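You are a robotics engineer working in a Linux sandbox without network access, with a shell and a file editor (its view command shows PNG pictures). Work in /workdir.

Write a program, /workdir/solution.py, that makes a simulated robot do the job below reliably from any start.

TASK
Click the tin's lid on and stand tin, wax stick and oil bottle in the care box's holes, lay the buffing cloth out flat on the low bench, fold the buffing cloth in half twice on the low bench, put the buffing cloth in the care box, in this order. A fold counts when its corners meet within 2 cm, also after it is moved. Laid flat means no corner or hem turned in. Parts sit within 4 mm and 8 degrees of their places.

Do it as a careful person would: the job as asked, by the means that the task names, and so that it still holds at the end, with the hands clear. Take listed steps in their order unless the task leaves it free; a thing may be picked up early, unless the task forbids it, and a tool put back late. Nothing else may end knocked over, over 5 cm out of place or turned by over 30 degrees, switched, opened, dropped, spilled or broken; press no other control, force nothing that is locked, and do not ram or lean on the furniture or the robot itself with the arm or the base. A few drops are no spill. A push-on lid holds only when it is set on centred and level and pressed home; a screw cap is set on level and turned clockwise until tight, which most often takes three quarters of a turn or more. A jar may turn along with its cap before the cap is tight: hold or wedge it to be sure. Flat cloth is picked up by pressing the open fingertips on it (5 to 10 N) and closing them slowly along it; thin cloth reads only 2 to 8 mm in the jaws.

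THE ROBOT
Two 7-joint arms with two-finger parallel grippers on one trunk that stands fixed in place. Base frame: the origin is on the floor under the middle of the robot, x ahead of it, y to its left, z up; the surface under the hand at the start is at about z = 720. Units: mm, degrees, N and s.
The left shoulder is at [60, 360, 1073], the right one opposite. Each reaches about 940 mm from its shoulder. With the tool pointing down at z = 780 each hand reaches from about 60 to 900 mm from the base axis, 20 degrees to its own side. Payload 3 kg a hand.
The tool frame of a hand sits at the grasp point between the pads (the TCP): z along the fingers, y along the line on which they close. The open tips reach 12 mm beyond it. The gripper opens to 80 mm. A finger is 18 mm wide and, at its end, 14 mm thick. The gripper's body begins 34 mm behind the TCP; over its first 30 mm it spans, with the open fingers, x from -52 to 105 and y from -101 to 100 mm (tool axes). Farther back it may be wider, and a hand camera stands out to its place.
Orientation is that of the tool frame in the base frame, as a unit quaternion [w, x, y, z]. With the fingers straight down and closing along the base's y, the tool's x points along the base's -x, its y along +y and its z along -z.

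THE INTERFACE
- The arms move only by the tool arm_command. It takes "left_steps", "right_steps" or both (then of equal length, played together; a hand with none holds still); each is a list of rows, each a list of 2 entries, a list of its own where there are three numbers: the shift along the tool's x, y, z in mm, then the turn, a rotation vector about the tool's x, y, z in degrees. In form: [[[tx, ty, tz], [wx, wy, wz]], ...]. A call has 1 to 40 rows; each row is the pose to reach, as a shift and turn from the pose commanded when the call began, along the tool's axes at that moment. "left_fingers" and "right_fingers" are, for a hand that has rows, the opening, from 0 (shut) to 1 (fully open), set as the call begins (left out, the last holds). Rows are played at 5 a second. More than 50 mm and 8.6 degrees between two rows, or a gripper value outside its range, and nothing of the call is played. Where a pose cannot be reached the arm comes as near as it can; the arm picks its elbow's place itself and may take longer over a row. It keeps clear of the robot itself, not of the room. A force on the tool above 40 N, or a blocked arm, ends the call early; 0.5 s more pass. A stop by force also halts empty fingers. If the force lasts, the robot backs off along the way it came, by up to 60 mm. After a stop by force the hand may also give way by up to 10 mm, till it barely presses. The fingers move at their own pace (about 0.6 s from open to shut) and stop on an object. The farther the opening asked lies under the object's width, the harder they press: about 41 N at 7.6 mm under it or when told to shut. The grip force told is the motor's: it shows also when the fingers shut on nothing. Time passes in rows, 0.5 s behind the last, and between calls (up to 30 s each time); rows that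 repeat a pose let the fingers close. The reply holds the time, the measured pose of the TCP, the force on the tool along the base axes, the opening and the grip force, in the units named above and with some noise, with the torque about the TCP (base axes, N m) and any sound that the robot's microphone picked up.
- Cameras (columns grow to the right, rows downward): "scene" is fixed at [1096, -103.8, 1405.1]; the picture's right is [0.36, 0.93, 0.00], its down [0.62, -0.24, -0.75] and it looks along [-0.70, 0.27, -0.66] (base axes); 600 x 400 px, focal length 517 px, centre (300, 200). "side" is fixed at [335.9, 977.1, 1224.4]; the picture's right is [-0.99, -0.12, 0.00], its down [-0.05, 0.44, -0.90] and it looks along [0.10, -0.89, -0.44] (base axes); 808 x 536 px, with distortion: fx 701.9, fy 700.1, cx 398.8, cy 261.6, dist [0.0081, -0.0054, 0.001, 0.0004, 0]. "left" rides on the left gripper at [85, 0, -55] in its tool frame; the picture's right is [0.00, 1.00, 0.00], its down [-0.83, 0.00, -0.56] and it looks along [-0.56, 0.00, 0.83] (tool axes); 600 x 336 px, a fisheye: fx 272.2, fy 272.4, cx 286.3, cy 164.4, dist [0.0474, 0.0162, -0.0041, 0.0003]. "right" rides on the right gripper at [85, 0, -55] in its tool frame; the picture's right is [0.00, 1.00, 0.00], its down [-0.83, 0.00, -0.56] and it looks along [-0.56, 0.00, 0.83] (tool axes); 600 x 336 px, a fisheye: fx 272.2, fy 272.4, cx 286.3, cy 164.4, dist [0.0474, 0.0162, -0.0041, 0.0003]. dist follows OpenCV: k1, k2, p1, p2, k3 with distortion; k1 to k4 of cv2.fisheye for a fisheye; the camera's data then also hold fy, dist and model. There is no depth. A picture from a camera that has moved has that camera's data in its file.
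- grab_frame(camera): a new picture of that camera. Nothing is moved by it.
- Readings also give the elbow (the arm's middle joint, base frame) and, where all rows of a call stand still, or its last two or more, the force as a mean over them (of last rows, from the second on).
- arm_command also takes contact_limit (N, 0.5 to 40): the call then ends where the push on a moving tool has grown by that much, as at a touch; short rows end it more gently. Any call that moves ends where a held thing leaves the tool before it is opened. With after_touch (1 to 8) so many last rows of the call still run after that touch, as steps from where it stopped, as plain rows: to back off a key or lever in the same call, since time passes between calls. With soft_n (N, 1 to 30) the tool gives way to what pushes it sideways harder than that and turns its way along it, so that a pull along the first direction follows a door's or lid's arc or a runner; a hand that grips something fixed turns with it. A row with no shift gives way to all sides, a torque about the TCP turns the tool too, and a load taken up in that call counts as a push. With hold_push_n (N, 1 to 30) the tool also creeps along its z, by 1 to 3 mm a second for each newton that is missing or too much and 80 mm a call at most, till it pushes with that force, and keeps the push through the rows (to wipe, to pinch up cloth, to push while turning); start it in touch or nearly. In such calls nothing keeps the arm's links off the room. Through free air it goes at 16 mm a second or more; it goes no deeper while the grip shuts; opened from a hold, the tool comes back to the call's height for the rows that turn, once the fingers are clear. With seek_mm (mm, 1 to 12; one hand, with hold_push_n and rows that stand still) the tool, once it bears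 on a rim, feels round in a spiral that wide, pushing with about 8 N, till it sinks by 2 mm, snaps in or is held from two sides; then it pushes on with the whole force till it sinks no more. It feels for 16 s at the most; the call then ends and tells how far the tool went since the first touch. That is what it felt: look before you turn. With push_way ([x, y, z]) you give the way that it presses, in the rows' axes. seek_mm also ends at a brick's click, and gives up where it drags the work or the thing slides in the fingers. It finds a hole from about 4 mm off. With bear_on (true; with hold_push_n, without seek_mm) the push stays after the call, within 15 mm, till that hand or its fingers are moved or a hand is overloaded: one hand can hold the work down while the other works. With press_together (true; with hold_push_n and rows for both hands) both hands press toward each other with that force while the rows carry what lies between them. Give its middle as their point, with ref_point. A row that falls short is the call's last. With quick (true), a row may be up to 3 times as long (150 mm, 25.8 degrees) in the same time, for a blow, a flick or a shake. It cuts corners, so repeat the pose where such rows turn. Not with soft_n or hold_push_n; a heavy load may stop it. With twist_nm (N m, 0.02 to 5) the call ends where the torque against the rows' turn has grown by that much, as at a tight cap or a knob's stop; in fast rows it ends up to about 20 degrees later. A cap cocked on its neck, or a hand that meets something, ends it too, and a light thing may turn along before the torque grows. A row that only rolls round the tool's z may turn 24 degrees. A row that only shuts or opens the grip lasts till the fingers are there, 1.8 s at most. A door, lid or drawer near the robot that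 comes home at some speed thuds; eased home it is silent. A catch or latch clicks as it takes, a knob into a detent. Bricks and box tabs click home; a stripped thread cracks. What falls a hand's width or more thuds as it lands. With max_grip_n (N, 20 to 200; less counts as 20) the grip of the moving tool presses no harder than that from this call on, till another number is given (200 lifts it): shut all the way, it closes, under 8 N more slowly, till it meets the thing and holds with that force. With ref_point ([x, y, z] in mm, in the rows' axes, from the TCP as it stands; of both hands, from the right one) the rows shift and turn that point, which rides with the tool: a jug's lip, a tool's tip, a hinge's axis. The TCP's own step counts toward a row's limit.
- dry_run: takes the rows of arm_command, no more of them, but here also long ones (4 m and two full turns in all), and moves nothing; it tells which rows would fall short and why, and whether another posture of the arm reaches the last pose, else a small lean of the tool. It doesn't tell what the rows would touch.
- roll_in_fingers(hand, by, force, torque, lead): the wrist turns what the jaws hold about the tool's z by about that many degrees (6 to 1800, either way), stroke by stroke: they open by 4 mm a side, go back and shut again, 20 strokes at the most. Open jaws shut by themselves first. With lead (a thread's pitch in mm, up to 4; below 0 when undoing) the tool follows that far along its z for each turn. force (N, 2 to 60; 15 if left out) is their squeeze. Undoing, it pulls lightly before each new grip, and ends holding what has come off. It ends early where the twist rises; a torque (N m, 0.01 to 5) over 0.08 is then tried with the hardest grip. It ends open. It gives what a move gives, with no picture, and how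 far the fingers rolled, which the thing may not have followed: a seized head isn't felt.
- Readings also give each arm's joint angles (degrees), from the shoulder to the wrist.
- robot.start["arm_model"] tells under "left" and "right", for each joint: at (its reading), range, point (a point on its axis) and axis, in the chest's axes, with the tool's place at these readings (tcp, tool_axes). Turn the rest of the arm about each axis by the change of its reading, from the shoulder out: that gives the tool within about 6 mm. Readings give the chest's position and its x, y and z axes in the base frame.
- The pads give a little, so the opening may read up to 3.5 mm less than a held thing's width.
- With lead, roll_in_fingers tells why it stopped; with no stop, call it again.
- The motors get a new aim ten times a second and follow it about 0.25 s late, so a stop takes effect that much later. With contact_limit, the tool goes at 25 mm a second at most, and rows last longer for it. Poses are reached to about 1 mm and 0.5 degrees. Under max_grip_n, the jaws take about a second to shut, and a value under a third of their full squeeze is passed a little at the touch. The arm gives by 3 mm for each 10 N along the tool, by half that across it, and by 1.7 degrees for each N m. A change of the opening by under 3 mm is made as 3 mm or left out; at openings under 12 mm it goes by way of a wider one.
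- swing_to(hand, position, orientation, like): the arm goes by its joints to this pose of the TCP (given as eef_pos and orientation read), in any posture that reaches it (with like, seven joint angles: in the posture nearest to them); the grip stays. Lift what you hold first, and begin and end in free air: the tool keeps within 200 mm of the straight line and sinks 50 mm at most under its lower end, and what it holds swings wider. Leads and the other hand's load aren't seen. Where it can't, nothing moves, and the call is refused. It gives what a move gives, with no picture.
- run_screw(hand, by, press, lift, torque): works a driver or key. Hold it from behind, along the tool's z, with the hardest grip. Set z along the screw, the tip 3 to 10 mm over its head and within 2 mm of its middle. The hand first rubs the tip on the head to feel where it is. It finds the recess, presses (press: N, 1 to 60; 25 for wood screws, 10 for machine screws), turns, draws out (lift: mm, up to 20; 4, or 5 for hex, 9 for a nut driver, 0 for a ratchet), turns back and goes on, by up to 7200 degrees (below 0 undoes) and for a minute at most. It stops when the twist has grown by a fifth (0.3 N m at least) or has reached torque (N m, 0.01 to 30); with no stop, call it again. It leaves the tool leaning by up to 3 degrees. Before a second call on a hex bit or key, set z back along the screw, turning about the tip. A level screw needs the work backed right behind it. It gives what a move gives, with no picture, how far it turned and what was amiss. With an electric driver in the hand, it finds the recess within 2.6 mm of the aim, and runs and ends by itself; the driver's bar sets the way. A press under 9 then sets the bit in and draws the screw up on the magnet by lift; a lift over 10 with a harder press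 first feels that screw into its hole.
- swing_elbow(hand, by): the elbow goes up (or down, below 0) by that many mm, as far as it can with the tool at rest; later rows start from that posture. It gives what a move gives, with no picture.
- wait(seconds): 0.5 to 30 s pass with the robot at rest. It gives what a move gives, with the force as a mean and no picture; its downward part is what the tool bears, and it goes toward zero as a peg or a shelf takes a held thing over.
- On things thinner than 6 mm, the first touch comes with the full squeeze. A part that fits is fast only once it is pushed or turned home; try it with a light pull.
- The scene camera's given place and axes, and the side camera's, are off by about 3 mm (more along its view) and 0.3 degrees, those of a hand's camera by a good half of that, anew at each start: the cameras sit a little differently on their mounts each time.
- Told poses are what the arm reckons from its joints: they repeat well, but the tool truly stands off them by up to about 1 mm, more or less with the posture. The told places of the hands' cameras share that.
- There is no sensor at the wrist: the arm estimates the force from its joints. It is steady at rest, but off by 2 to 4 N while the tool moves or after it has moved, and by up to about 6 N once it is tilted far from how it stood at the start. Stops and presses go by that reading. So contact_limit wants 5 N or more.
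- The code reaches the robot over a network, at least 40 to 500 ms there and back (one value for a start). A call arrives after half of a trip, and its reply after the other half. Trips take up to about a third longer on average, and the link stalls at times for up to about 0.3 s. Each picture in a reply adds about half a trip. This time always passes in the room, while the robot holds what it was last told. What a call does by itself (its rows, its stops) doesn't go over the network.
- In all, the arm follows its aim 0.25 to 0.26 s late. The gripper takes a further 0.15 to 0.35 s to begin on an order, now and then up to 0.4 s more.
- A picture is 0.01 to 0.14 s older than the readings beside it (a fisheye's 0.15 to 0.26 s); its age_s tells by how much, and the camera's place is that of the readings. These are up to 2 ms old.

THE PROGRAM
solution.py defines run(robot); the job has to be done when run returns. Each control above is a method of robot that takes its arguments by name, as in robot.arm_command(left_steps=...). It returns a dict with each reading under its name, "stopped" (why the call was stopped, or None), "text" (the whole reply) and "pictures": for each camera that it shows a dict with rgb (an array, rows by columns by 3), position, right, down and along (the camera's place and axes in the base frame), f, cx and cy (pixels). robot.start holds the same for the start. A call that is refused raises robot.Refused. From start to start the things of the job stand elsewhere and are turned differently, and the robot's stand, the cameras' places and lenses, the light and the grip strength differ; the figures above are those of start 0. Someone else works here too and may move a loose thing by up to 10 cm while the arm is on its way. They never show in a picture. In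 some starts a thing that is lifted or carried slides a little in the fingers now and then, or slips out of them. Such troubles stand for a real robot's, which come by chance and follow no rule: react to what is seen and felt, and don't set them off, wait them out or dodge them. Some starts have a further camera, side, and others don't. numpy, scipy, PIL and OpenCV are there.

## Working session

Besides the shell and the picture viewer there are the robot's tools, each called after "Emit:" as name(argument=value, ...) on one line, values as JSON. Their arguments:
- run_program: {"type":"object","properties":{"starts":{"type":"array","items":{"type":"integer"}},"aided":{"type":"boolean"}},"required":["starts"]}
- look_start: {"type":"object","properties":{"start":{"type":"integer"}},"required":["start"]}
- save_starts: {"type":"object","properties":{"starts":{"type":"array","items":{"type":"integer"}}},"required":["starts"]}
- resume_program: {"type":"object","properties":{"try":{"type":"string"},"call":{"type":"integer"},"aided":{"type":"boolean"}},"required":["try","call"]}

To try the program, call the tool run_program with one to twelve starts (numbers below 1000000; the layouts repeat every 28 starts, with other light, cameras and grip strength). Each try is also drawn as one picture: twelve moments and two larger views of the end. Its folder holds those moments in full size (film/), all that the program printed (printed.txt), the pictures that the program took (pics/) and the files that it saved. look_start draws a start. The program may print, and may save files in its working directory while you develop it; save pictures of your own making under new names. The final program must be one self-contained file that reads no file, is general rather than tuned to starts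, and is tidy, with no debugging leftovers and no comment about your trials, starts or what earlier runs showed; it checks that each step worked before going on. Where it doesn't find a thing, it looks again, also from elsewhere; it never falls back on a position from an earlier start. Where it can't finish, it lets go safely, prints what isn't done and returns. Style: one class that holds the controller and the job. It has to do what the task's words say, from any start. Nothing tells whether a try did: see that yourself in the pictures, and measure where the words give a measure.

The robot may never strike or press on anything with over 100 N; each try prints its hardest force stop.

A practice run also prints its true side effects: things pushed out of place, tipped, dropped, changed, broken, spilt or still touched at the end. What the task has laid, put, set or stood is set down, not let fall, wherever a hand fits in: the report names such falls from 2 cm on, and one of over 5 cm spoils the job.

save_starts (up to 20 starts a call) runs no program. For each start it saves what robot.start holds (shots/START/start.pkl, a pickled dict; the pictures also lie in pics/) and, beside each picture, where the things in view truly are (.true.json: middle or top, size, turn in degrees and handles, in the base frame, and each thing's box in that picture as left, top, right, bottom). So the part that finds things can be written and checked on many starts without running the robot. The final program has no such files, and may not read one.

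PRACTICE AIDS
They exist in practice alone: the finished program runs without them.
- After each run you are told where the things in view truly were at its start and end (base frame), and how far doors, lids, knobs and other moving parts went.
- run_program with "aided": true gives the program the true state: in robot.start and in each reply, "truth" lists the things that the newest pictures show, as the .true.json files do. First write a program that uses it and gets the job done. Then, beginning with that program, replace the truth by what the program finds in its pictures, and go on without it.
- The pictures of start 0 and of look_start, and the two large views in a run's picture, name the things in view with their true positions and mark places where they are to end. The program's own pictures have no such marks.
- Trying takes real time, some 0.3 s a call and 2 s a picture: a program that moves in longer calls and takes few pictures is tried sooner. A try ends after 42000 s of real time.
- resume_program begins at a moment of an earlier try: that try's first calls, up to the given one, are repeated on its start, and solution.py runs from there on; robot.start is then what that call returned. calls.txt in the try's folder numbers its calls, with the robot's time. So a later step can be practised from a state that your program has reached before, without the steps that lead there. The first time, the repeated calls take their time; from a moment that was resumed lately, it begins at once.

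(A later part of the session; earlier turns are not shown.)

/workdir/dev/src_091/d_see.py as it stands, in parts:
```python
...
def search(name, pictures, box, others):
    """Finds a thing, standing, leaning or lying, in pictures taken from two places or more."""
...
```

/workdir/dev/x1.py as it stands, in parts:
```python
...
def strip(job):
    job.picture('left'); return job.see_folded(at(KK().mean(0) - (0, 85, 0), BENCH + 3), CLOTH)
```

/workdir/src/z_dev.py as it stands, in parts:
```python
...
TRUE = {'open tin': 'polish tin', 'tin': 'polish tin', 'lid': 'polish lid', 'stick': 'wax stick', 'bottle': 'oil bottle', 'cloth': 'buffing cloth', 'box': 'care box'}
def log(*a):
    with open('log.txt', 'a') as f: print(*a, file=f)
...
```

Emit:
run_program(starts=[252,254,255,256,257,258,260,261,263,264,269,273], aided=true)

```text
start 252: the program ran to its end; ended at 1476 s after 685 calls; force stops 6, the hardest at 40 N; side effects: none; picture: runs/091_start252/film.png
truly, at the start (base frame, mm): polish tin middle [378.0, 172.0, 754.0], turned -50.0 degrees; wax stick middle [545.0, 138.0, 768.0], turned -82.0 degrees; oil bottle middle [600.0, 138.0, 783.0], turned -90.0 degrees; polish lid middle [488.0, 138.0, 743.0], turned -90.0 degrees; buffing cloth middle [473.0, 325.0, 741.0], its own corners [[433.0, 428.0, 721.0], [475.0, 312.0, 721.0], [546.0, 234.0, 721.0], [396.0, 324.0, 721.0]], 22% lying open; low bench top [633.0, 340.0, 720.0], turned -90.0 degrees; care box top [500.0, -119.0, 743.0], turned -90.0 degrees; care box middle [500.0, -80.0, 757.0], turned -90.0 degrees; care kit board middle [500.0, -30.0, 735.0], turned -90.0 degrees
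truly, at the end (base frame, mm): polish tin middle [435.0, 36.0, 760.0], turned -161.0 degrees; wax stick middle [511.0, 36.0, 774.0], turned -90.0 degrees; oil bottle middle [571.0, 35.0, 789.0], turned -90.0 degrees; polish lid middle [435.0, 36.0, 775.0], turned -106.0 degrees; buffing cloth middle [513.0, -112.0, 747.0], its own corners [[602.0, -32.0, 744.0], [592.0, -35.0, 756.0], [602.0, -35.0, 756.0], [603.0, -30.0, 754.0]], 26% lying open; low bench top [633.0, 340.0, 720.0], turned -90.0 degrees; care box top [500.0, -119.0, 743.0], turned -90.0 degrees
truly, parts that move: first castor wheel turns from 0 (shut) to 360 (open) degrees: -0 at the start, -0 to -0 on the way, -0 at the end; first castor fork turns from 0 (shut) to 360 (open) degrees: 0 at the start, 0 to 0 on the way, 0 at the end

start 254: the program ran to its end; ended at 1211 s after 606 calls; force stops 1, the hardest at 40 N; side effects: none; picture: runs/091_start254/film.png
truly, at the start (base frame, mm): polish tin middle [387.0, 305.0, 747.0], turned 119.0 degrees; wax stick middle [545.0, 238.0, 768.0], turned -82.0 degrees; oil bottle middle [600.0, 238.0, 783.0], turned -90.0 degrees; polish lid middle [488.0, 238.0, 743.0], turned -90.0 degrees; buffing cloth middle [499.0, 516.0, 742.0], its own corners [[466.0, 628.0, 721.0], [497.0, 487.0, 721.0], [589.0, 458.0, 774.0], [418.0, 545.0, 721.0]], 18% lying open; low bench top [633.0, 440.0, 720.0], turned -90.0 degrees; care box top [500.0, -19.0, 743.0], turned -90.0 degrees; care box middle [500.0, 20.0, 757.0], turned -90.0 degrees; care kit board middle [500.0, 70.0, 735.0], turned -90.0 degrees; folded orange t-shirt middle [520.0, 911.0, 749.0], turned -89.0 degrees
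truly, at the end (base frame, mm): polish tin middle [434.0, 135.0, 760.0], turned 81.0 degrees; wax stick middle [511.0, 136.0, 774.0], turned -91.0 degrees; oil bottle middle [571.0, 137.0, 789.0], turned -90.0 degrees; polish lid middle [434.0, 135.0, 775.0], turned -105.0 degrees; buffing cloth middle [483.0, 490.0, 722.0], its own corners [[317.0, 314.0, 721.0], [659.0, 314.0, 721.0], [652.0, 663.0, 734.0], [319.0, 667.0, 721.0]], 96% lying open; low bench top [633.0, 440.0, 720.0], turned -90.0 degrees; care box top [500.0, -19.0, 743.0], turned -90.0 degrees
truly, parts that move: first castor wheel turns from 0 (shut) to 360 (open) degrees: -0 at the start, -0 to -0 on the way, -0 at the end; first castor fork turns from 0 (shut) to 360 (open) degrees: 0 at the start, 0 to 0 on the way, 0 at the end

start 255: the program ran to its end; ended at 1400 s after 769 calls; force stops 0; side effects: none; picture: runs/091_start255/film.png
truly, at the start (base frame, mm): polish tin middle [410.0, 188.0, 754.0], turned -90.0 degrees; wax stick middle [322.0, 234.0, 730.0], turned 25.0 degrees; oil bottle middle [600.0, 188.0, 783.0], turned -90.0 degrees; polish lid middle [488.0, 188.0, 743.0], turned -90.0 degrees; buffing cloth middle [558.0, 426.0, 739.0], its own corners [[560.0, 554.0, 735.0], [554.0, 419.0, 721.0], [558.0, 301.0, 721.0], [495.0, 477.0, 721.0]], 27% lying open; low bench top [633.0, 390.0, 720.0], turned -90.0 degrees; care box top [500.0, -69.0, 743.0], turned -90.0 degrees; care box middle [500.0, -30.0, 757.0], turned -90.0 degrees; care kit board middle [500.0, 20.0, 735.0], turned -90.0 degrees
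truly, at the end (base frame, mm): polish tin middle [435.0, 87.0, 760.0], turned -97.0 degrees; wax stick middle [509.0, 86.0, 774.0], turned 90.0 degrees; oil bottle middle [571.0, 86.0, 789.0], turned -90.0 degrees; polish lid middle [435.0, 87.0, 775.0], turned -102.0 degrees; buffing cloth middle [510.0, -60.0, 747.0], its own corners [[597.0, 20.0, 744.0], [602.0, 27.0, 745.0], [603.0, 10.0, 747.0], [590.0, 14.0, 751.0]], 27% lying open; low bench top [633.0, 390.0, 720.0], turned -90.0 degrees; care box top [500.0, -70.0, 743.0], turned -90.0 degrees
truly, parts that move: first castor wheel turns from 0 (shut) to 360 (open) degrees: -0 at the start, -0 to -0 on the way, -0 at the end; first castor fork turns from 0 (shut) to 360 (open) degrees: 0 at the start, 0 to 0 on the way, 0 at the end

start 256: the program ran to its end; ended at 1465 s after 800 calls; force stops 9, the hardest at 50 N; side effects: care tin on the floor; picture: runs/091_start256/film.png
truly, at the start (base frame, mm): polish tin middle [343.0, 223.0, 746.0], turned 2.0 degrees; wax stick middle [495.0, 138.0, 768.0], turned -82.0 degrees; oil bottle middle [550.0, 138.0, 783.0], turned -90.0 degrees; polish lid middle [438.0, 138.0, 743.0], turned -90.0 degrees; buffing cloth middle [469.0, 338.0, 743.0], its own corners [[430.0, 453.0, 723.0], [473.0, 330.0, 721.0], [519.0, 229.0, 721.0], [374.0, 350.0, 722.0]], 25% lying open; low bench top [583.0, 340.0, 720.0], turned -90.0 degrees; care box top [450.0, -119.0, 743.0], turned -90.0 degrees; care box middle [450.0, -80.0, 757.0], turned -90.0 degrees; care kit board middle [450.0, -30.0, 735.0], turned -90.0 degrees; folded orange t-shirt middle [470.0, 811.0, 749.0], turned -89.0 degrees
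truly, at the end (base frame, mm): polish tin middle [-383.0, 2652.0, 26.0], turned -54.0 degrees; wax stick middle [495.0, 138.0, 768.0], turned -81.0 degrees; oil bottle middle [654.0, 164.0, 738.0], turned -90.0 degrees; polish lid middle [438.0, 138.0, 743.0], turned -90.0 degrees; buffing cloth middle [494.0, 297.0, 724.0], its own corners [[594.0, 376.0, 721.0], [565.0, 384.0, 722.0], [570.0, 382.0, 721.0], [579.0, 364.0, 737.0]], 28% lying open; low bench top [583.0, 340.0, 720.0], turned -90.0 degrees; care box top [450.0, -119.0, 743.0], turned -90.0 degrees
truly, parts that move: first castor wheel turns from 0 (shut) to 360 (open) degrees: -0 at the start, -0 to -0 on the way, -0 at the end; first castor fork turns from 0 (shut) to 360 (open) degrees: 0 at the start, 0 to 0 on the way, 0 at the end

start 257: the program ran to its end; ended at 967 s after 483 calls; force stops 0; side effects: none; picture: runs/091_start257/film.png
truly, at the start (base frame, mm): polish tin middle [360.0, 38.0, 754.0], turned -90.0 degrees; wax stick middle [495.0, 38.0, 768.0], turned -82.0 degrees; oil bottle middle [550.0, 38.0, 783.0], turned -90.0 degrees; polish lid middle [438.0, 38.0, 743.0], turned -90.0 degrees; buffing cloth middle [526.0, 285.0, 745.0], its own corners [[498.0, 404.0, 721.0], [531.0, 267.0, 721.0], [600.0, 194.0, 723.0], [431.0, 278.0, 721.0]], 19% lying open; low bench top [583.0, 240.0, 720.0], turned -90.0 degrees; care box top [450.0, -219.0, 743.0], turned -90.0 degrees; care box middle [450.0, -180.0, 757.0], turned -90.0 degrees; care kit board middle [450.0, -130.0, 735.0], turned -90.0 degrees
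truly, at the end (base frame, mm): polish tin middle [386.0, -65.0, 760.0], turned 162.0 degrees; wax stick middle [462.0, -64.0, 774.0], turned -90.0 degrees; oil bottle middle [522.0, -64.0, 789.0], turned -90.0 degrees; polish lid middle [386.0, -65.0, 775.0], turned 162.0 degrees; buffing cloth middle [560.0, 297.0, 722.0], its own corners [[391.0, 112.0, 721.0], [394.0, 445.0, 721.0], [727.0, 484.0, 721.0], [740.0, 137.0, 731.0]], 97% lying open; low bench top [583.0, 240.0, 720.0], turned -90.0 degrees; care box top [450.0, -219.0, 743.0], turned -90.0 degrees
truly, parts that move: first castor fork turns from 0 (shut) to 360 (open) degrees: 0 at the start, 0 to 0 on the way, 0 at the end; first castor wheel turns from 0 (shut) to 360 (open) degrees: -0 at the start, -0 to -0 on the way, -0 at the end

start 258: the program ran to its end; ended at 1294 s after 655 calls; force stops 3, the hardest at 40 N; side effects: none; picture: runs/091_start258/film.png
truly, at the start (base frame, mm): polish tin middle [396.0, 135.0, 754.0], turned 100.0 degrees; wax stick middle [545.0, 88.0, 768.0], turned -82.0 degrees; oil bottle middle [600.0, 88.0, 783.0], turned -90.0 degrees; polish lid middle [488.0, 88.0, 743.0], turned -90.0 degrees; buffing cloth middle [485.0, 311.0, 738.0], its own corners [[448.0, 430.0, 721.0], [479.0, 295.0, 721.0], [560.0, 192.0, 721.0], [391.0, 324.0, 721.0]], 25% lying open; low bench top [633.0, 290.0, 720.0], turned -90.0 degrees; care box top [500.0, -169.0, 743.0], turned -90.0 degrees; care box middle [500.0, -130.0, 757.0], turned -90.0 degrees; care kit board middle [500.0, -80.0, 735.0], turned -90.0 degrees; folded orange t-shirt middle [520.0, 761.0, 749.0], turned -89.0 degrees; folded orange t-shirt middle [526.0,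 753.0, 729.0], turned -91.0 degrees
truly, at the end (base frame, mm): polish tin middle [435.0, -13.0, 760.0], turned -23.0 degrees; wax stick middle [510.0, -13.0, 774.0], turned -90.0 degrees; oil bottle middle [571.0, -13.0, 789.0], turned -90.0 degrees; polish lid middle [435.0, -13.0, 775.0], turned -102.0 degrees; buffing cloth middle [493.0, 289.0, 727.0], its own corners [[557.0, 378.0, 721.0], [585.0, 388.0, 721.0], [563.0, 376.0, 728.0], [559.0, 369.0, 721.0]], 27% lying open; low bench top [633.0, 290.0, 720.0], turned -90.0 degrees; care box top [500.0, -169.0, 743.0], turned -90.0 degrees
truly, parts that move: first castor wheel turns from 0 (shut) to 360 (open) degrees: -0 at the start, -0 to -0 on the way, -0 at the end; first castor fork turns from 0 (shut) to 360 (open) degrees: 0 at the start, 0 to 0 on the way, 0 at the end

start 260: the program ran to its end; ended at 1045 s after 534 calls; force stops 5, the hardest at 40 N; side effects: none; picture: runs/091_start260/film.png
truly, at the start (base frame, mm): polish tin middle [360.0, 188.0, 754.0], turned -90.0 degrees; wax stick middle [495.0, 188.0, 768.0], turned -82.0 degrees; oil bottle middle [550.0, 188.0, 783.0], turned -90.0 degrees; polish lid middle [438.0, 188.0, 743.0], turned -90.0 degrees; buffing cloth middle [530.0, 415.0, 745.0], its own corners [[518.0, 526.0, 721.0], [538.0, 404.0, 721.0], [570.0, 290.0, 722.0], [439.0, 441.0, 721.0]], 17% lying open; low bench top [582.0, 390.0, 720.0], turned -90.0 degrees; care box top [450.0, -69.0, 743.0], turned -90.0 degrees; care box middle [450.0, -30.0, 757.0], turned -90.0 degrees; care kit board middle [450.0, 20.0, 735.0], turned -90.0 degrees
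truly, at the end (base frame, mm): polish tin middle [385.0, 85.0, 760.0], turned -108.0 degrees; wax stick middle [462.0, 85.0, 774.0], turned -91.0 degrees; oil bottle middle [522.0, 86.0, 789.0], turned -94.0 degrees; polish lid middle [385.0, 85.0, 775.0], turned -107.0 degrees; buffing cloth middle [482.0, 458.0, 724.0], its own corners [[320.0, 270.0, 721.0], [392.0, 610.0, 721.0], [618.0, 645.0, 721.0], [661.0, 309.0, 721.0]], 86% lying open; low bench top [582.0, 390.0, 720.0], turned -90.0 degrees; care box top [450.0, -69.0, 743.0], turned -90.0 degrees
truly, parts that move: first castor wheel turns from 0 (shut) to 360 (open) degrees: -0 at the start, -0 to -0 on the way, -0 at the end; first castor fork turns from 0 (shut) to 360 (open) degrees: 0 at the start, 0 to 0 on the way, 0 at the end

start 261: the program ran to its end; ended at 1873 s after 1279 calls; force stops 1, the hardest at 40 N; side effects: none; picture: runs/091_start261/film.png
truly, at the start (base frame, mm): polish tin middle [341.0, 258.0, 754.0], turned -16.0 degrees; wax stick middle [495.0, 238.0, 768.0], turned -82.0 degrees; oil bottle middle [550.0, 238.0, 783.0], turned -90.0 degrees; polish lid middle [438.0, 238.0, 743.0], turned -90.0 degrees; buffing cloth middle [447.0, 422.0, 740.0], its own corners [[417.0, 558.0, 721.0], [459.0, 417.0, 721.0], [501.0, 314.0, 721.0], [376.0, 438.0, 721.0]], 26% lying open; low bench top [582.0, 440.0, 720.0], turned -90.0 degrees; care box top [450.0, -19.0, 743.0], turned -90.0 degrees; care box middle [450.0, 20.0, 757.0], turned -90.0 degrees; care kit board middle [450.0, 70.0, 735.0], turned -90.0 degrees
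truly, at the end (base frame, mm): polish tin middle [386.0, 136.0, 760.0], turned -86.0 degrees; wax stick middle [460.0, 136.0, 774.0], turned -90.0 degrees; oil bottle middle [521.0, 136.0, 789.0], turned -90.0 degrees; polish lid middle [386.0, 136.0, 775.0], turned -140.0 degrees; buffing cloth middle [322.0, 373.0, 741.0], its own corners [[366.0, 364.0, 722.0], [344.0, 383.0, 727.0], [341.0, 402.0, 722.0], [354.0, 371.0, 721.0]], 13% lying open; low bench top [582.0, 440.0, 720.0], turned -90.0 degrees; care box top [450.0, -19.0, 743.0], turned -90.0 degrees
truly, parts that move: first castor wheel turns from 0 (shut) to 360 (open) degrees: -0 at the start, -0 to -0 on the way, -0 at the end; first castor fork turns from 0 (shut) to 360 (open) degrees: 0 at the start, 0 to 0 on the way, 0 at the end

start 263: the program ran to its end; ended at 1288 s after 595 calls; force stops 1, the hardest at 40 N; side effects: none; picture: runs/091_start263/film.png
truly, at the start (base frame, mm): polish tin middle [350.0, 126.0, 754.0], turned 21.0 degrees; wax stick middle [495.0, 88.0, 768.0], turned -82.0 degrees; oil bottle middle [550.0, 88.0, 783.0], turned -90.0 degrees; polish lid middle [438.0, 88.0, 743.0], turned -90.0 degrees; buffing cloth middle [489.0, 269.0, 746.0], its own corners [[442.0, 369.0, 729.0], [496.0, 264.0, 721.0], [560.0, 146.0, 721.0], [393.0, 271.0, 727.0]], 19% lying open; low bench top [582.0, 290.0, 720.0], turned -90.0 degrees; care box top [450.0, -169.0, 743.0], turned -90.0 degrees; care box middle [450.0, -130.0, 757.0], turned -90.0 degrees; care kit board middle [450.0, -80.0, 735.0], turned -90.0 degrees; folded orange t-shirt middle [470.0, 761.0, 749.0], turned -89.0 degrees; folded orange t-shirt middle [476.0, 753.0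, 729.0], turned -91.0 degrees
truly, at the end (base frame, mm): polish tin middle [365.0, -13.0, 760.0], turned -82.0 degrees; wax stick middle [442.0, -6.0, 774.0], turned -86.0 degrees; oil bottle middle [503.0, -2.0, 789.0], turned -86.0 degrees; polish lid middle [365.0, -13.0, 775.0], turned -100.0 degrees; buffing cloth middle [604.0, 356.0, 724.0], its own corners [[435.0, 187.0, 721.0], [761.0, 252.0, 727.0], [700.0, 526.0, 749.0], [461.0, 536.0, 730.0]], 75% lying open; low bench top [582.0, 290.0, 720.0], turned -90.0 degrees; care box top [442.0, -162.0, 743.0], turned -86.0 degrees
truly, parts that move: first castor wheel turns from 0 (shut) to 360 (open) degrees: -0 at the start, -0 to -0 on the way, -0 at the end; first castor fork turns from 0 (shut) to 360 (open) degrees: 0 at the start, 0 to 0 on the way, 0 at the end

start 264: the program ran to its end; ended at 1369 s after 716 calls; force stops 12, the hardest at 40 N; side effects: none; picture: runs/091_start264/film.png
truly, at the start (base frame, mm): polish tin middle [343.0, 108.0, 747.0], turned 160.0 degrees; wax stick middle [495.0, 38.0, 768.0], turned -82.0 degrees; oil bottle middle [550.0, 38.0, 783.0], turned -90.0 degrees; polish lid middle [438.0, 38.0, 743.0], turned -90.0 degrees; buffing cloth middle [504.0, 318.0, 746.0], its own corners [[484.0, 436.0, 721.0], [525.0, 320.0, 721.0], [562.0, 200.0, 721.0], [465.0, 312.0, 731.0]], 16% lying open; low bench top [583.0, 240.0, 720.0], turned -90.0 degrees; care box top [450.0, -219.0, 743.0], turned -90.0 degrees; care box middle [450.0, -180.0, 757.0], turned -90.0 degrees; care kit board middle [450.0, -130.0, 735.0], turned -90.0 degrees; folded orange t-shirt middle [470.0, 711.0, 749.0], turned -89.0 degrees; folded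 orange t-shirt middle [476.0, 703.0, 729.0], turned -91.0 degrees
truly, at the end (base frame, mm): polish tin middle [385.0, -66.0, 760.0], turned 122.0 degrees; wax stick middle [460.0, -64.0, 774.0], turned -90.0 degrees; oil bottle middle [521.0, -64.0, 789.0], turned -90.0 degrees; polish lid middle [385.0, -66.0, 775.0], turned -107.0 degrees; buffing cloth middle [592.0, 317.0, 723.0], its own corners [[432.0, 498.0, 722.0], [437.0, 172.0, 741.0], [720.0, 136.0, 726.0], [719.0, 484.0, 723.0]], 81% lying open; low bench top [583.0, 240.0, 720.0], turned -90.0 degrees; care box top [450.0, -219.0, 743.0], turned -90.0 degrees
truly, parts that move: first castor wheel turns from 0 (shut) to 360 (open) degrees: -0 at the start, -0 to -0 on the way, -0 at the end; first castor fork turns from 0 (shut) to 360 (open) degrees: 0 at the start, 0 to 0 on the way, 0 at the end

start 269: the program ran to its end; ended at 1267 s after 705 calls; force stops 11, the hardest at 40 N; side effects: none; picture: runs/091_start269/film.png
truly, at the start (base frame, mm): polish tin middle [407.0, 68.0, 754.0], turned -90.0 degrees; wax stick middle [545.0, 38.0, 768.0], turned -82.0 degrees; oil bottle middle [600.0, 38.0, 783.0], turned -90.0 degrees; polish lid middle [488.0, 38.0, 743.0], turned -90.0 degrees; buffing cloth middle [485.0, 270.0, 738.0], its own corners [[451.0, 365.0, 721.0], [489.0, 250.0, 721.0], [615.0, 134.0, 721.0], [400.0, 308.0, 721.0]], 27% lying open; low bench top [633.0, 240.0, 720.0], turned -90.0 degrees; care box top [500.0, -219.0, 743.0], turned -90.0 degrees; care box middle [500.0, -180.0, 757.0], turned -90.0 degrees; care kit board middle [500.0, -130.0, 735.0], turned -90.0 degrees
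truly, at the end (base frame, mm): polish tin middle [435.0, -65.0, 760.0], turned 154.0 degrees; wax stick middle [510.0, -64.0, 774.0], turned -90.0 degrees; oil bottle middle [571.0, -64.0, 789.0], turned -90.0 degrees; polish lid middle [435.0, -65.0, 775.0], turned -111.0 degrees; buffing cloth middle [598.0, 288.0, 721.0], its own corners [[773.0, 464.0, 721.0], [770.0, 119.0, 721.0], [420.0, 111.0, 722.0], [420.0, 461.0, 721.0]], 100% lying open; low bench top [633.0, 240.0, 720.0], turned -90.0 degrees; care box top [500.0, -219.0, 743.0], turned -90.0 degrees
truly, parts that move: first castor wheel turns from 0 (shut) to 360 (open) degrees: -0 at the start, -0 to -0 on the way, -0 at the end; first castor fork turns from 0 (shut) to 360 (open) degrees: 0 at the start, 0 to 0 on the way, 0 at the end

start 273: the program ran to its end; ended at 1267 s after 708 calls; force stops 5, the hardest at 40 N; side effects: none; picture: runs/091_start273/film.png
truly, at the start (base frame, mm): polish tin middle [410.0, 88.0, 754.0], turned -90.0 degrees; wax stick middle [545.0, 88.0, 768.0], turned -82.0 degrees; oil bottle middle [600.0, 88.0, 783.0], turned -90.0 degrees; polish lid middle [488.0, 88.0, 743.0], turned -90.0 degrees; buffing cloth middle [479.0, 310.0, 740.0], its own corners [[432.0, 404.0, 721.0], [480.0, 313.0, 721.0], [551.0, 194.0, 721.0], [359.0, 295.0, 721.0]], 27% lying open; low bench top [633.0, 290.0, 720.0], turned -90.0 degrees; care box top [500.0, -169.0, 743.0], turned -90.0 degrees; care box middle [500.0, -130.0, 757.0], turned -90.0 degrees; care kit board middle [500.0, -80.0, 735.0], turned -90.0 degrees
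truly, at the end (base frame, mm): polish tin middle [435.0, -15.0, 760.0], turned -109.0 degrees; wax stick middle [511.0, -14.0, 774.0], turned -90.0 degrees; oil bottle middle [571.0, -15.0, 789.0], turned -91.0 degrees; polish lid middle [435.0, -15.0, 775.0], turned -109.0 degrees; buffing cloth middle [599.0, 360.0, 727.0], its own corners [[422.0, 511.0, 722.0], [548.0, 258.0, 725.0], [687.0, 192.0, 721.0], [701.0, 510.0, 725.0]], 61% lying open; low bench top [633.0, 290.0, 720.0], turned -90.0 degrees; care box top [500.0, -169.0, 743.0], turned -90.0 degrees
truly, parts that move: first castor fork turns from 0 (shut) to 360 (open) degrees: 0 at the start, 0 to 0 on the way, 0 at the end; first castor wheel turns from 0 (shut) to 360 (open) degrees: -0 at the start, -0 to -0 on the way, -0 at the end
```

```bash
cd /workdir; cat > dev/brief.py <<'EOF'
import sys,re
for d in sys.argv[1:]:
    L=open(d+'/log.txt').read().split('\n'); out=[]; t='0'
    for l in L:
        m=re.search(r' t=(\d+)',l)
        if m: t=m.group(1)
        if 'sheet area' in l:
            m=re.search(r"\['?(\w*)'?\] (TRUE open (\S+))?",l[l.index('stray'):]+' '); out.append('%s(%s)'%(m.group(1) or '-',(m.group(3) or '').lstrip('0')))
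        elif 'handle' in l: out.append('H')
        elif l.startswith('ERROR'): out.append('!'+l[6:].strip()[:34].replace('the cloth','c').replace(' ','_'))
        elif 'FATAL' in l: out.append('FATAL@'+t)
        elif '== rigid' in l: out.append('R@'+t)
        elif '== flat' in l: out.append('\n   FLAT@'+t)
        elif '== folded 350' in l: out.append('F1')
        elif '== grip' in l: out.append('g'+re.search(r'\[.*?\]',l).group(0).replace(' ',''))
        elif '== spine' in l: out.append('sp'+re.search(r'\[.*?\]',l).group(0).replace(' ',''))
        elif '== stack' in l:
            m=re.search(r'stack (\d+).*TRUE spread (\d+) / (\d+)',l); out.append('S%s:%s/%s'%m.groups() if m else 'S?')
        elif '== boxed' in l: out.append('BOXED@'+t+'\n  ')
    print(d[-3:],' '.join(out))
EOF
python dev/brief.py runs/091_*
```

```text
252 R@186 -(.22) H !no_neighbouring_corner_came_out -(.30) H out(.28) H !no_neighbouring_corner_came_out -(.29) H out(.77) in(.94) smooth(.99) blunt(.99) out(.84) out(.74) in(.91) smooth(.97) sharp(.97) out(.86) in(.91) smooth(1.00) sharp(1.00) 
   FLAT@1148 F1 g[2.4,2.4] S10:19/19 sp[4.6,4.1] S18:16/18 S17:16/18 S13:13/17 S8:11/15 S13:13/17 S10:12/16 S10:10/14 S10:10/14 S7:9/14 S13:12/16 BOXED@1466
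  
254 R@180 -(.18) H !no_neighbouring_corner_came_out -(.27) H out(.66) in(.88) smooth(.95) sharp(.89) out(.68) in(.87) out(.67) in(.93) smooth(1.00) sharp(1.00) 
   FLAT@776 F1 g[1.9,1.9] g[3.0,1.9] !c_is_no_longer_in_its_plac -(.25) H out(.64) in(.90) smooth(.94) sharp(.94) out(.66) in(.96) FATAL@1201
255 R@294 -(.27) H out(.89) in(.97) smooth(1.00) sharp(1.00) 
   FLAT@503 F1 g[2.2,1.8] S12:15/16 sp[7.1,3.6] S23:24/25 S20:19/20 S17:18/18 S15:17/17 S15:18/18 S19:18/20 S16:18/18 S13:18/18 S18:18/19 !the_corners_of_c_do_not_me -(.26) !the_left_hand_cannot_get_at_the_cl -(.26) !the_left_hand_cannot_get_at_the_cl -(.26) !the_left_hand_cannot_get_at_the_cl -(.26) !the_left_hand_cannot_get_at_the_cl -(.26) H !no_neighbouring_corner_came_out -(.32) H out(.77) in(.95) smooth(.99) sharp(.99) 
   FLAT@1140 F1 g[2.4,2.2] S10:11/12 sp[11.3,10.6] S17:19/20 S16:19/20 S15:18/19 S13:17/20 S16:18/19 S15:18/19 S12:16/19 S17:18/19 !the_corners_of_c_do_not_me FATAL@1393
256 !the_open_tin_is_no_longer_in_its_p !the_open_tin_is_no_longer_in_its_p !(attempt)_recover_it_found_no_way_ !it_found_no_way_there;_nothing_mov !the_open_tin_was_not_found FATAL@268 -(.25) H out(.77) in(.89) out(.71) in(.88) smooth(.94) out(.60) !stopped_in_row_5_(right_hand):_the out(.60) !stopped_in_row_5_(right_hand):_the out(.60) H out(.55) out(.73) !stopped_in_row_5_(right_hand):_the out(.73) in(.90) smooth(.95) blunt(.96) out(.71) in(.90) smooth(.96) sharp(.97) out(.82) in(.93) smooth(1.00) sharp(.99) 
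   FLAT@1370 F1 g[1.8,2.3] g[2.6,2.6] !stopped_in_row_6_(right_hand):_the FATAL@1450
257 R@124 -(.19) H !no_neighbouring_corner_came_out -(.46) H !no_neighbouring_corner_came_out -(.46) H !no_neighbouring_corner_came_out -(.35) H out(.29) H out(.29) H !no_neighbouring_corner_came_out -(.22) H out(.71) out(.73) in(.89) smooth(.96) sharp(.97) FATAL@958
258 R@170 -(.25) H out(.79) in(.94) smooth(1.00) sharp(1.00) 
   FLAT@389 F1 g[2.4,2.4] S6:14/14 sp[11.6,6.8] S19:23/23 S17:20/21 S8:13/14 S12:12/14 S7:10/12 S11:16/17 BOXED@621
   -(.26) H out(.65) !stopped_in_row_16_(right_hand):_th -(.42) H out(.81) in(.89) smooth(.92) blunt(.93) !(attempt)_move_stopped_in_row_1_(l out(.74) in(.93) smooth(1.00) sharp(1.00) 
   FLAT@1181 F1 g[2.0,2.0] g[2.4,2.0] S24:32/32 !the_corners_of_c_do_not_me FATAL@1284
260 R@117 -(.17) H !no_neighbouring_corner_came_out -(.30) H !no_neighbouring_corner_came_out -(.30) H !c_is_no_longer_in_its_plac -(.35) H out(.44) H out(.60) out(.75) in(.90) smooth(.95) blunt(.96) out(.84) out(.78) in(.86) out(.62) out(.67) in(.86) FATAL@1036
261 R@174 -(.26) H out(.71) in(.93) smooth(.98) sharp(.98) 
   FLAT@388 F1 g[2.0,3.9] g[2.3,4.3] S6:27/27 sp[11.3,3.5] !stopped_in_row_17_(left_hand):_the -(.13) !the_left_hand_cannot_get_at_the_cl -(.13) !the_left_hand_cannot_get_at_the_cl -(.13) !the_left_hand_cannot_get_at_the_cl -(.13) !the_left_hand_cannot_get_at_the_cl -(.13) !the_left_hand_cannot_get_at_the_cl -(.13) !the_left_hand_cannot_get_at_the_cl -(.13) !the_left_hand_cannot_get_at_the_cl -(.13) !the_left_hand_cannot_get_at_the_cl -(.13) !the_left_hand_cannot_get_at_the_cl -(.13) !the_left_hand_cannot_get_at_the_cl -(.13) !the_left_hand_cannot_get_at_the_cl -(.13) !the_left_hand_cannot_get_at_the_cl -(.13) !the_left_hand_cannot_get_at_the_cl -(.13) !the_left_hand_cannot_get_at_the_cl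 -(.13) !the_left_hand_cannot_get_at_the_cl -(.13) !the_left_hand_cannot_get_at_the_cl -(.13) !the_left_hand_cannot_get_at_the_cl -(.13) !the_left_hand_cannot_get_at_the_cl -(.13) !the_left_hand_cannot_get_at_the_cl -(.13) !the_left_hand_cannot_get_at_the_cl -(.13) !the_left_hand_cannot_get_at_the_cl -(.13) !the_left_hand_cannot_get_at_the_cl -(.13) !the_left_hand_cannot_get_at_the_cl -(.13) !the_left_hand_cannot_get_at_the_cl -(.13) !the_left_hand_cannot_get_at_the_cl -(.13) !the_left_hand_cannot_get_at_the_cl -(.13) !the_left_hand_cannot_get_at_the_cl -(.13) !the_left_hand_cannot_get_at_the_cl -(.13) !the_left_hand_cannot_get_at_the_cl -(.13) !the_left_hand_cannot_get_at_the_cl -(.13) !the_left_hand_cannot_get_at_the_cl -(.13) !the_left_hand_cannot_get_at_the_cl -(.13) !the_left_hand_cannot_get_at_the_cl -(.13) !the_left_hand_cannot_get_at_the_cl -(.13) !the_left_hand_cannot_get_at_the_cl -(.13) !the_left_hand_cannot_get_at_the_cl -(.13) !the_left_hand_cannot_get_at_the_cl -(.13) !the_left_hand_cannot_get_at_the_cl -(.13) !the_left_hand_cannot_get_at_the_cl -(.13) !the_left_hand_cannot_get_at_the_cl -(.13) !the_left_hand_cannot_get_at_the_cl -(.13) !the_left_hand_cannot_get_at_the_cl -(.13) !the_left_hand_cannot_get_at_the_cl -(.13) !the_left_hand_cannot_get_at_the_cl -(.13) !the_left_hand_cannot_get_at_the_cl -(.13) !the_left_hand_cannot_get_at_the_cl -(.13) !the_left_hand_cannot_get_at_the_cl -(.13) !the_left_hand_cannot_get_at_the_cl -(.13) !the_left_hand_cannot_get_at_the_cl -(.13) !the_left_hand_cannot_get_at_the_cl -(.13) !the_left_hand_cannot_get_at_the_cl -(.13) !the_left_hand_cannot_get_at_the_cl -(.13) !the_left_hand_cannot_get_at_the_cl -(.13) !the_left_hand_cannot_get_at_the_cl -(.13) !the_left_hand_cannot_get_at_the_cl -(.13) !the_left_hand_cannot_get_at_the_cl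 -(.13) !the_left_hand_cannot_get_at_the_cl -(.13) !the_left_hand_cannot_get_at_the_cl -(.13) !the_left_hand_cannot_get_at_the_cl -(.13) !the_left_hand_cannot_get_at_the_cl -(.13) !the_left_hand_cannot_get_at_the_cl -(.13) !the_left_hand_cannot_get_at_the_cl -(.13) !the_left_hand_cannot_get_at_the_cl -(.13) !the_left_hand_cannot_get_at_the_cl -(.13) !the_left_hand_cannot_get_at_the_cl -(.13) !the_left_hand_cannot_get_at_the_cl -(.13) !the_left_hand_cannot_get_at_the_cl -(.13) !the_left_hand_cannot_get_at_the_cl -(.13) !the_left_hand_cannot_get_at_the_cl -(.13) !the_left_hand_cannot_get_at_the_cl -(.13) !the_left_hand_cannot_get_at_the_cl -(.13) !the_left_hand_cannot_get_at_the_cl -(.13) !the_left_hand_cannot_get_at_the_cl -(.13) !the_left_hand_cannot_get_at_the_cl -(.13) !the_left_hand_cannot_get_at_the_cl -(.13) !the_left_hand_cannot_get_at_the_cl -(.13) !the_left_hand_cannot_get_at_the_cl -(.13) !the_left_hand_cannot_get_at_the_cl -(.13) !the_left_hand_cannot_get_at_the_cl -(.13) !the_left_hand_cannot_get_at_the_cl -(.13) !the_left_hand_cannot_get_at_the_cl -(.13) !the_left_hand_cannot_get_at_the_cl -(.13) !the_left_hand_cannot_get_at_the_cl -(.13) !the_left_hand_cannot_get_at_the_cl -(.13) !the_left_hand_cannot_get_at_the_cl -(.13) !the_left_hand_cannot_get_at_the_cl -(.13) !the_left_hand_cannot_get_at_the_cl -(.13) !the_left_hand_cannot_get_at_the_cl -(.13) !the_left_hand_cannot_get_at_the_cl -(.13) !the_left_hand_cannot_get_at_the_cl -(.13) !the_left_hand_cannot_get_at_the_cl -(.13) !the_left_hand_cannot_get_at_the_cl -(.13) !the_left_hand_cannot_get_at_the_cl -(.13) !the_left_hand_cannot_get_at_the_cl -(.13) !the_left_hand_cannot_get_at_the_cl -(.13) !the_left_hand_cannot_get_at_the_cl -(.13) !the_left_hand_cannot_get_at_the_cl -(.13) !the_left_hand_cannot_get_at_the_cl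 -(.13) !the_left_hand_cannot_get_at_the_cl -(.13) !the_left_hand_cannot_get_at_the_cl -(.13) !the_left_hand_cannot_get_at_the_cl -(.13) !the_left_hand_cannot_get_at_the_cl -(.13) !the_left_hand_cannot_get_at_the_cl -(.13) !the_left_hand_cannot_get_at_the_cl -(.13) !the_left_hand_cannot_get_at_the_cl -(.13) !the_left_hand_cannot_get_at_the_cl -(.13) !the_left_hand_cannot_get_at_the_cl -(.13) !the_left_hand_cannot_get_at_the_cl -(.13) !the_left_hand_cannot_get_at_the_cl -(.13) !the_left_hand_cannot_get_at_the_cl -(.13) !the_left_hand_cannot_get_at_the_cl -(.13) !the_left_hand_cannot_get_at_the_cl -(.13) !the_left_hand_cannot_get_at_the_cl -(.13) !the_left_hand_cannot_get_at_the_cl -(.13) !the_left_hand_cannot_get_at_the_cl -(.13) !the_left_hand_cannot_get_at_the_cl -(.13) !the_left_hand_cannot_get_at_the_cl -(.13) !the_left_hand_cannot_get_at_the_cl -(.13) !the_left_hand_cannot_get_at_the_cl -(.13) !the_left_hand_cannot_get_at_the_cl -(.13) !the_left_hand_cannot_get_at_the_cl -(.13) !the_left_hand_cannot_get_at_the_cl -(.13) !the_left_hand_cannot_get_at_the_cl -(.13) !the_left_hand_cannot_get_at_the_cl -(.13) !the_left_hand_cannot_get_at_the_cl -(.13) !the_left_hand_cannot_get_at_the_cl -(.13) !the_left_hand_cannot_get_at_the_cl -(.13) !the_left_hand_cannot_get_at_the_cl -(.13) !the_left_hand_cannot_get_at_the_cl -(.13) !the_left_hand_cannot_get_at_the_cl -(.13) !the_left_hand_cannot_get_at_the_cl -(.13) !the_left_hand_cannot_get_at_the_cl -(.13) !the_left_hand_cannot_get_at_the_cl -(.13) !the_left_hand_cannot_get_at_the_cl -(.13) !the_left_hand_cannot_get_at_the_cl -(.13) !the_left_hand_cannot_get_at_the_cl -(.13) !the_left_hand_cannot_get_at_the_cl -(.13) !the_left_hand_cannot_get_at_the_cl -(.13) !the_left_hand_cannot_get_at_the_cl -(.13) !the_left_hand_cannot_get_at_the_cl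 -(.13) !the_left_hand_cannot_get_at_the_cl -(.13) !the_left_hand_cannot_get_at_the_cl -(.13) !the_left_hand_cannot_get_at_the_cl -(.13) !the_left_hand_cannot_get_at_the_cl -(.13) !the_left_hand_cannot_get_at_the_cl -(.13) !the_left_hand_cannot_get_at_the_cl -(.13) !the_left_hand_cannot_get_at_the_cl -(.13) !the_left_hand_cannot_get_at_the_cl -(.13) !the_left_hand_cannot_get_at_the_cl -(.13) !the_left_hand_cannot_get_at_the_cl -(.13) !the_left_hand_cannot_get_at_the_cl -(.13) !the_left_hand_cannot_get_at_the_cl -(.13) FATAL@1865
263 R@197 -(.19) H out(.77) in(.96) smooth(.97) sharp(.97) 
   FLAT@440 F1 g[2.3,2.3] S4:22/22 sp[9.4,10.4] S22:27/27 S18:25/26 S13:22/27 S12:22/27 S22:26/26 S23:25/27 S11:22/27 S19:25/26 !the_corners_of_c_do_not_me -(.26) H out(.85) out(.70) in(.92) smooth(.98) sharp(.98) 
   FLAT@1051 F1 g[1.4,1.6] g[1.6,1.8] g[1.8,2.0] !c_cannot_be_taken_by_both_ -(.50) H out(.75) FATAL@1279
264 R@190 -(.16) H out(.76) !(attempt)_move_stopped_in_row_2_(r in(.90) smooth(.95) sharp(.95) out(.79) in(.89) smooth(.93) sharp(.93) out(.79) in(.90) smooth(.90) sharp(.92) out(.69) in(.89) smooth(.93) sharp(.93) out(.79) in(.89) smooth(.91) blunt(.90) out(.76) in(.83) smooth(.94) sharp(.94) H out(.81) FATAL@1360
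269 R@144 -(.27) H out(.73) out(.75) in(.95) smooth(1.00) sharp(.99) 
   FLAT@406 F1 g[2.1,1.8] S22:9/13 !the_corners_of_c_do_not_me -(.27) H out(.73) out(.77) in(.94) smooth(.98) blunt(.99) out(.84) in(.93) smooth(.96) sharp(.96) out(.84) in(.95) smooth(1.00) sharp(.99) out(.85) out(.76) in(.95) smooth(1.00) blunt(1.00) FATAL@1260
273 R@109 -(.27) H out(.78) in(.95) smooth(1.00) blunt(.99) !(attempt)_move_stopped_in_row_1_(l out(.84) in(.91) smooth(.98) sharp(.97) out(.81) in(.96) smooth(.99) blunt(.99) out(.84) in(.95) smooth(1.00) sharp(1.00) 
   FLAT@777 F1 g[1.9,0.0] g[1.9,0.6] g[1.8,1.8] !an_arm_fell_short !(drop)_an_arm_fell_short !(attempt)_rise_an_arm_fell_short !(attempt)_move_an_arm_fell_short -(.49) H out(.81) in(.95) smooth(1.00) sharp(.99) 
   FLAT@1067 F1 g[1.9,1.9] g[2.6,2.6] S29:47/47 !the_corners_of_c_do_not_me -(.28) H out(.61) FATAL@1260
```

```bash
cd /workdir; sed -i "s/    print(d\[-3:\],' '.join(out))/    print(d[-3:],re.sub(r'((\\\\S+ \\\\S+ )\\\\2{2,})',lambda m: m.group(2)+'xN ',' '.join(out)))/" dev/brief.py; for d in runs/091_*; do echo $d $(grep -o "t=[0-9.]* rt=[0-9]*" $d/log.txt | tail -1) rigid $(grep -B3 "== rigid" $d/log.txt | grep -o "rt=[0-9]*" | tail -1) $(stat -c %y $d/log.txt | cut -c12-19) $(ls -tr $d/p*.pkl | head -1 | xargs stat -c %y | cut -c12-19); done; nproc
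```

```text
runs/091_start252 t=1475.7 rt=7014 rigid rt=337 04:11:57 02:15:14
runs/091_start254 t=1210.4 rt=5784 rigid rt=326 03:51:32 02:15:19
runs/091_start255 t=1400.4 rt=6332 rigid rt=540 04:00:00 02:14:39
runs/091_start256 t=1465.1 rt=6357 rigid 04:01:05 02:15:18
runs/091_start257 t=966.7 rt=5750 rigid rt=246 03:50:19 02:14:39
runs/091_start258 t=1294.2 rt=6085 rigid rt=312 03:55:54 02:14:40
runs/091_start260 t=1044.8 rt=5687 rigid rt=232 03:49:15 02:14:39
runs/091_start261 t=1873.0 rt=5637 rigid rt=354 03:48:26 02:14:40
runs/091_start263 t=1287.5 rt=5921 rigid rt=356 03:53:46 02:15:15
runs/091_start264 t=1369.0 rt=6074 rigid rt=375 03:55:43 02:14:39
runs/091_start269 t=1266.8 rt=5650 rigid rt=274 03:49:17 02:15:15
runs/091_start273 t=1267.1 rt=5935 rigid rt=210 03:54:04 02:15:19
2
```

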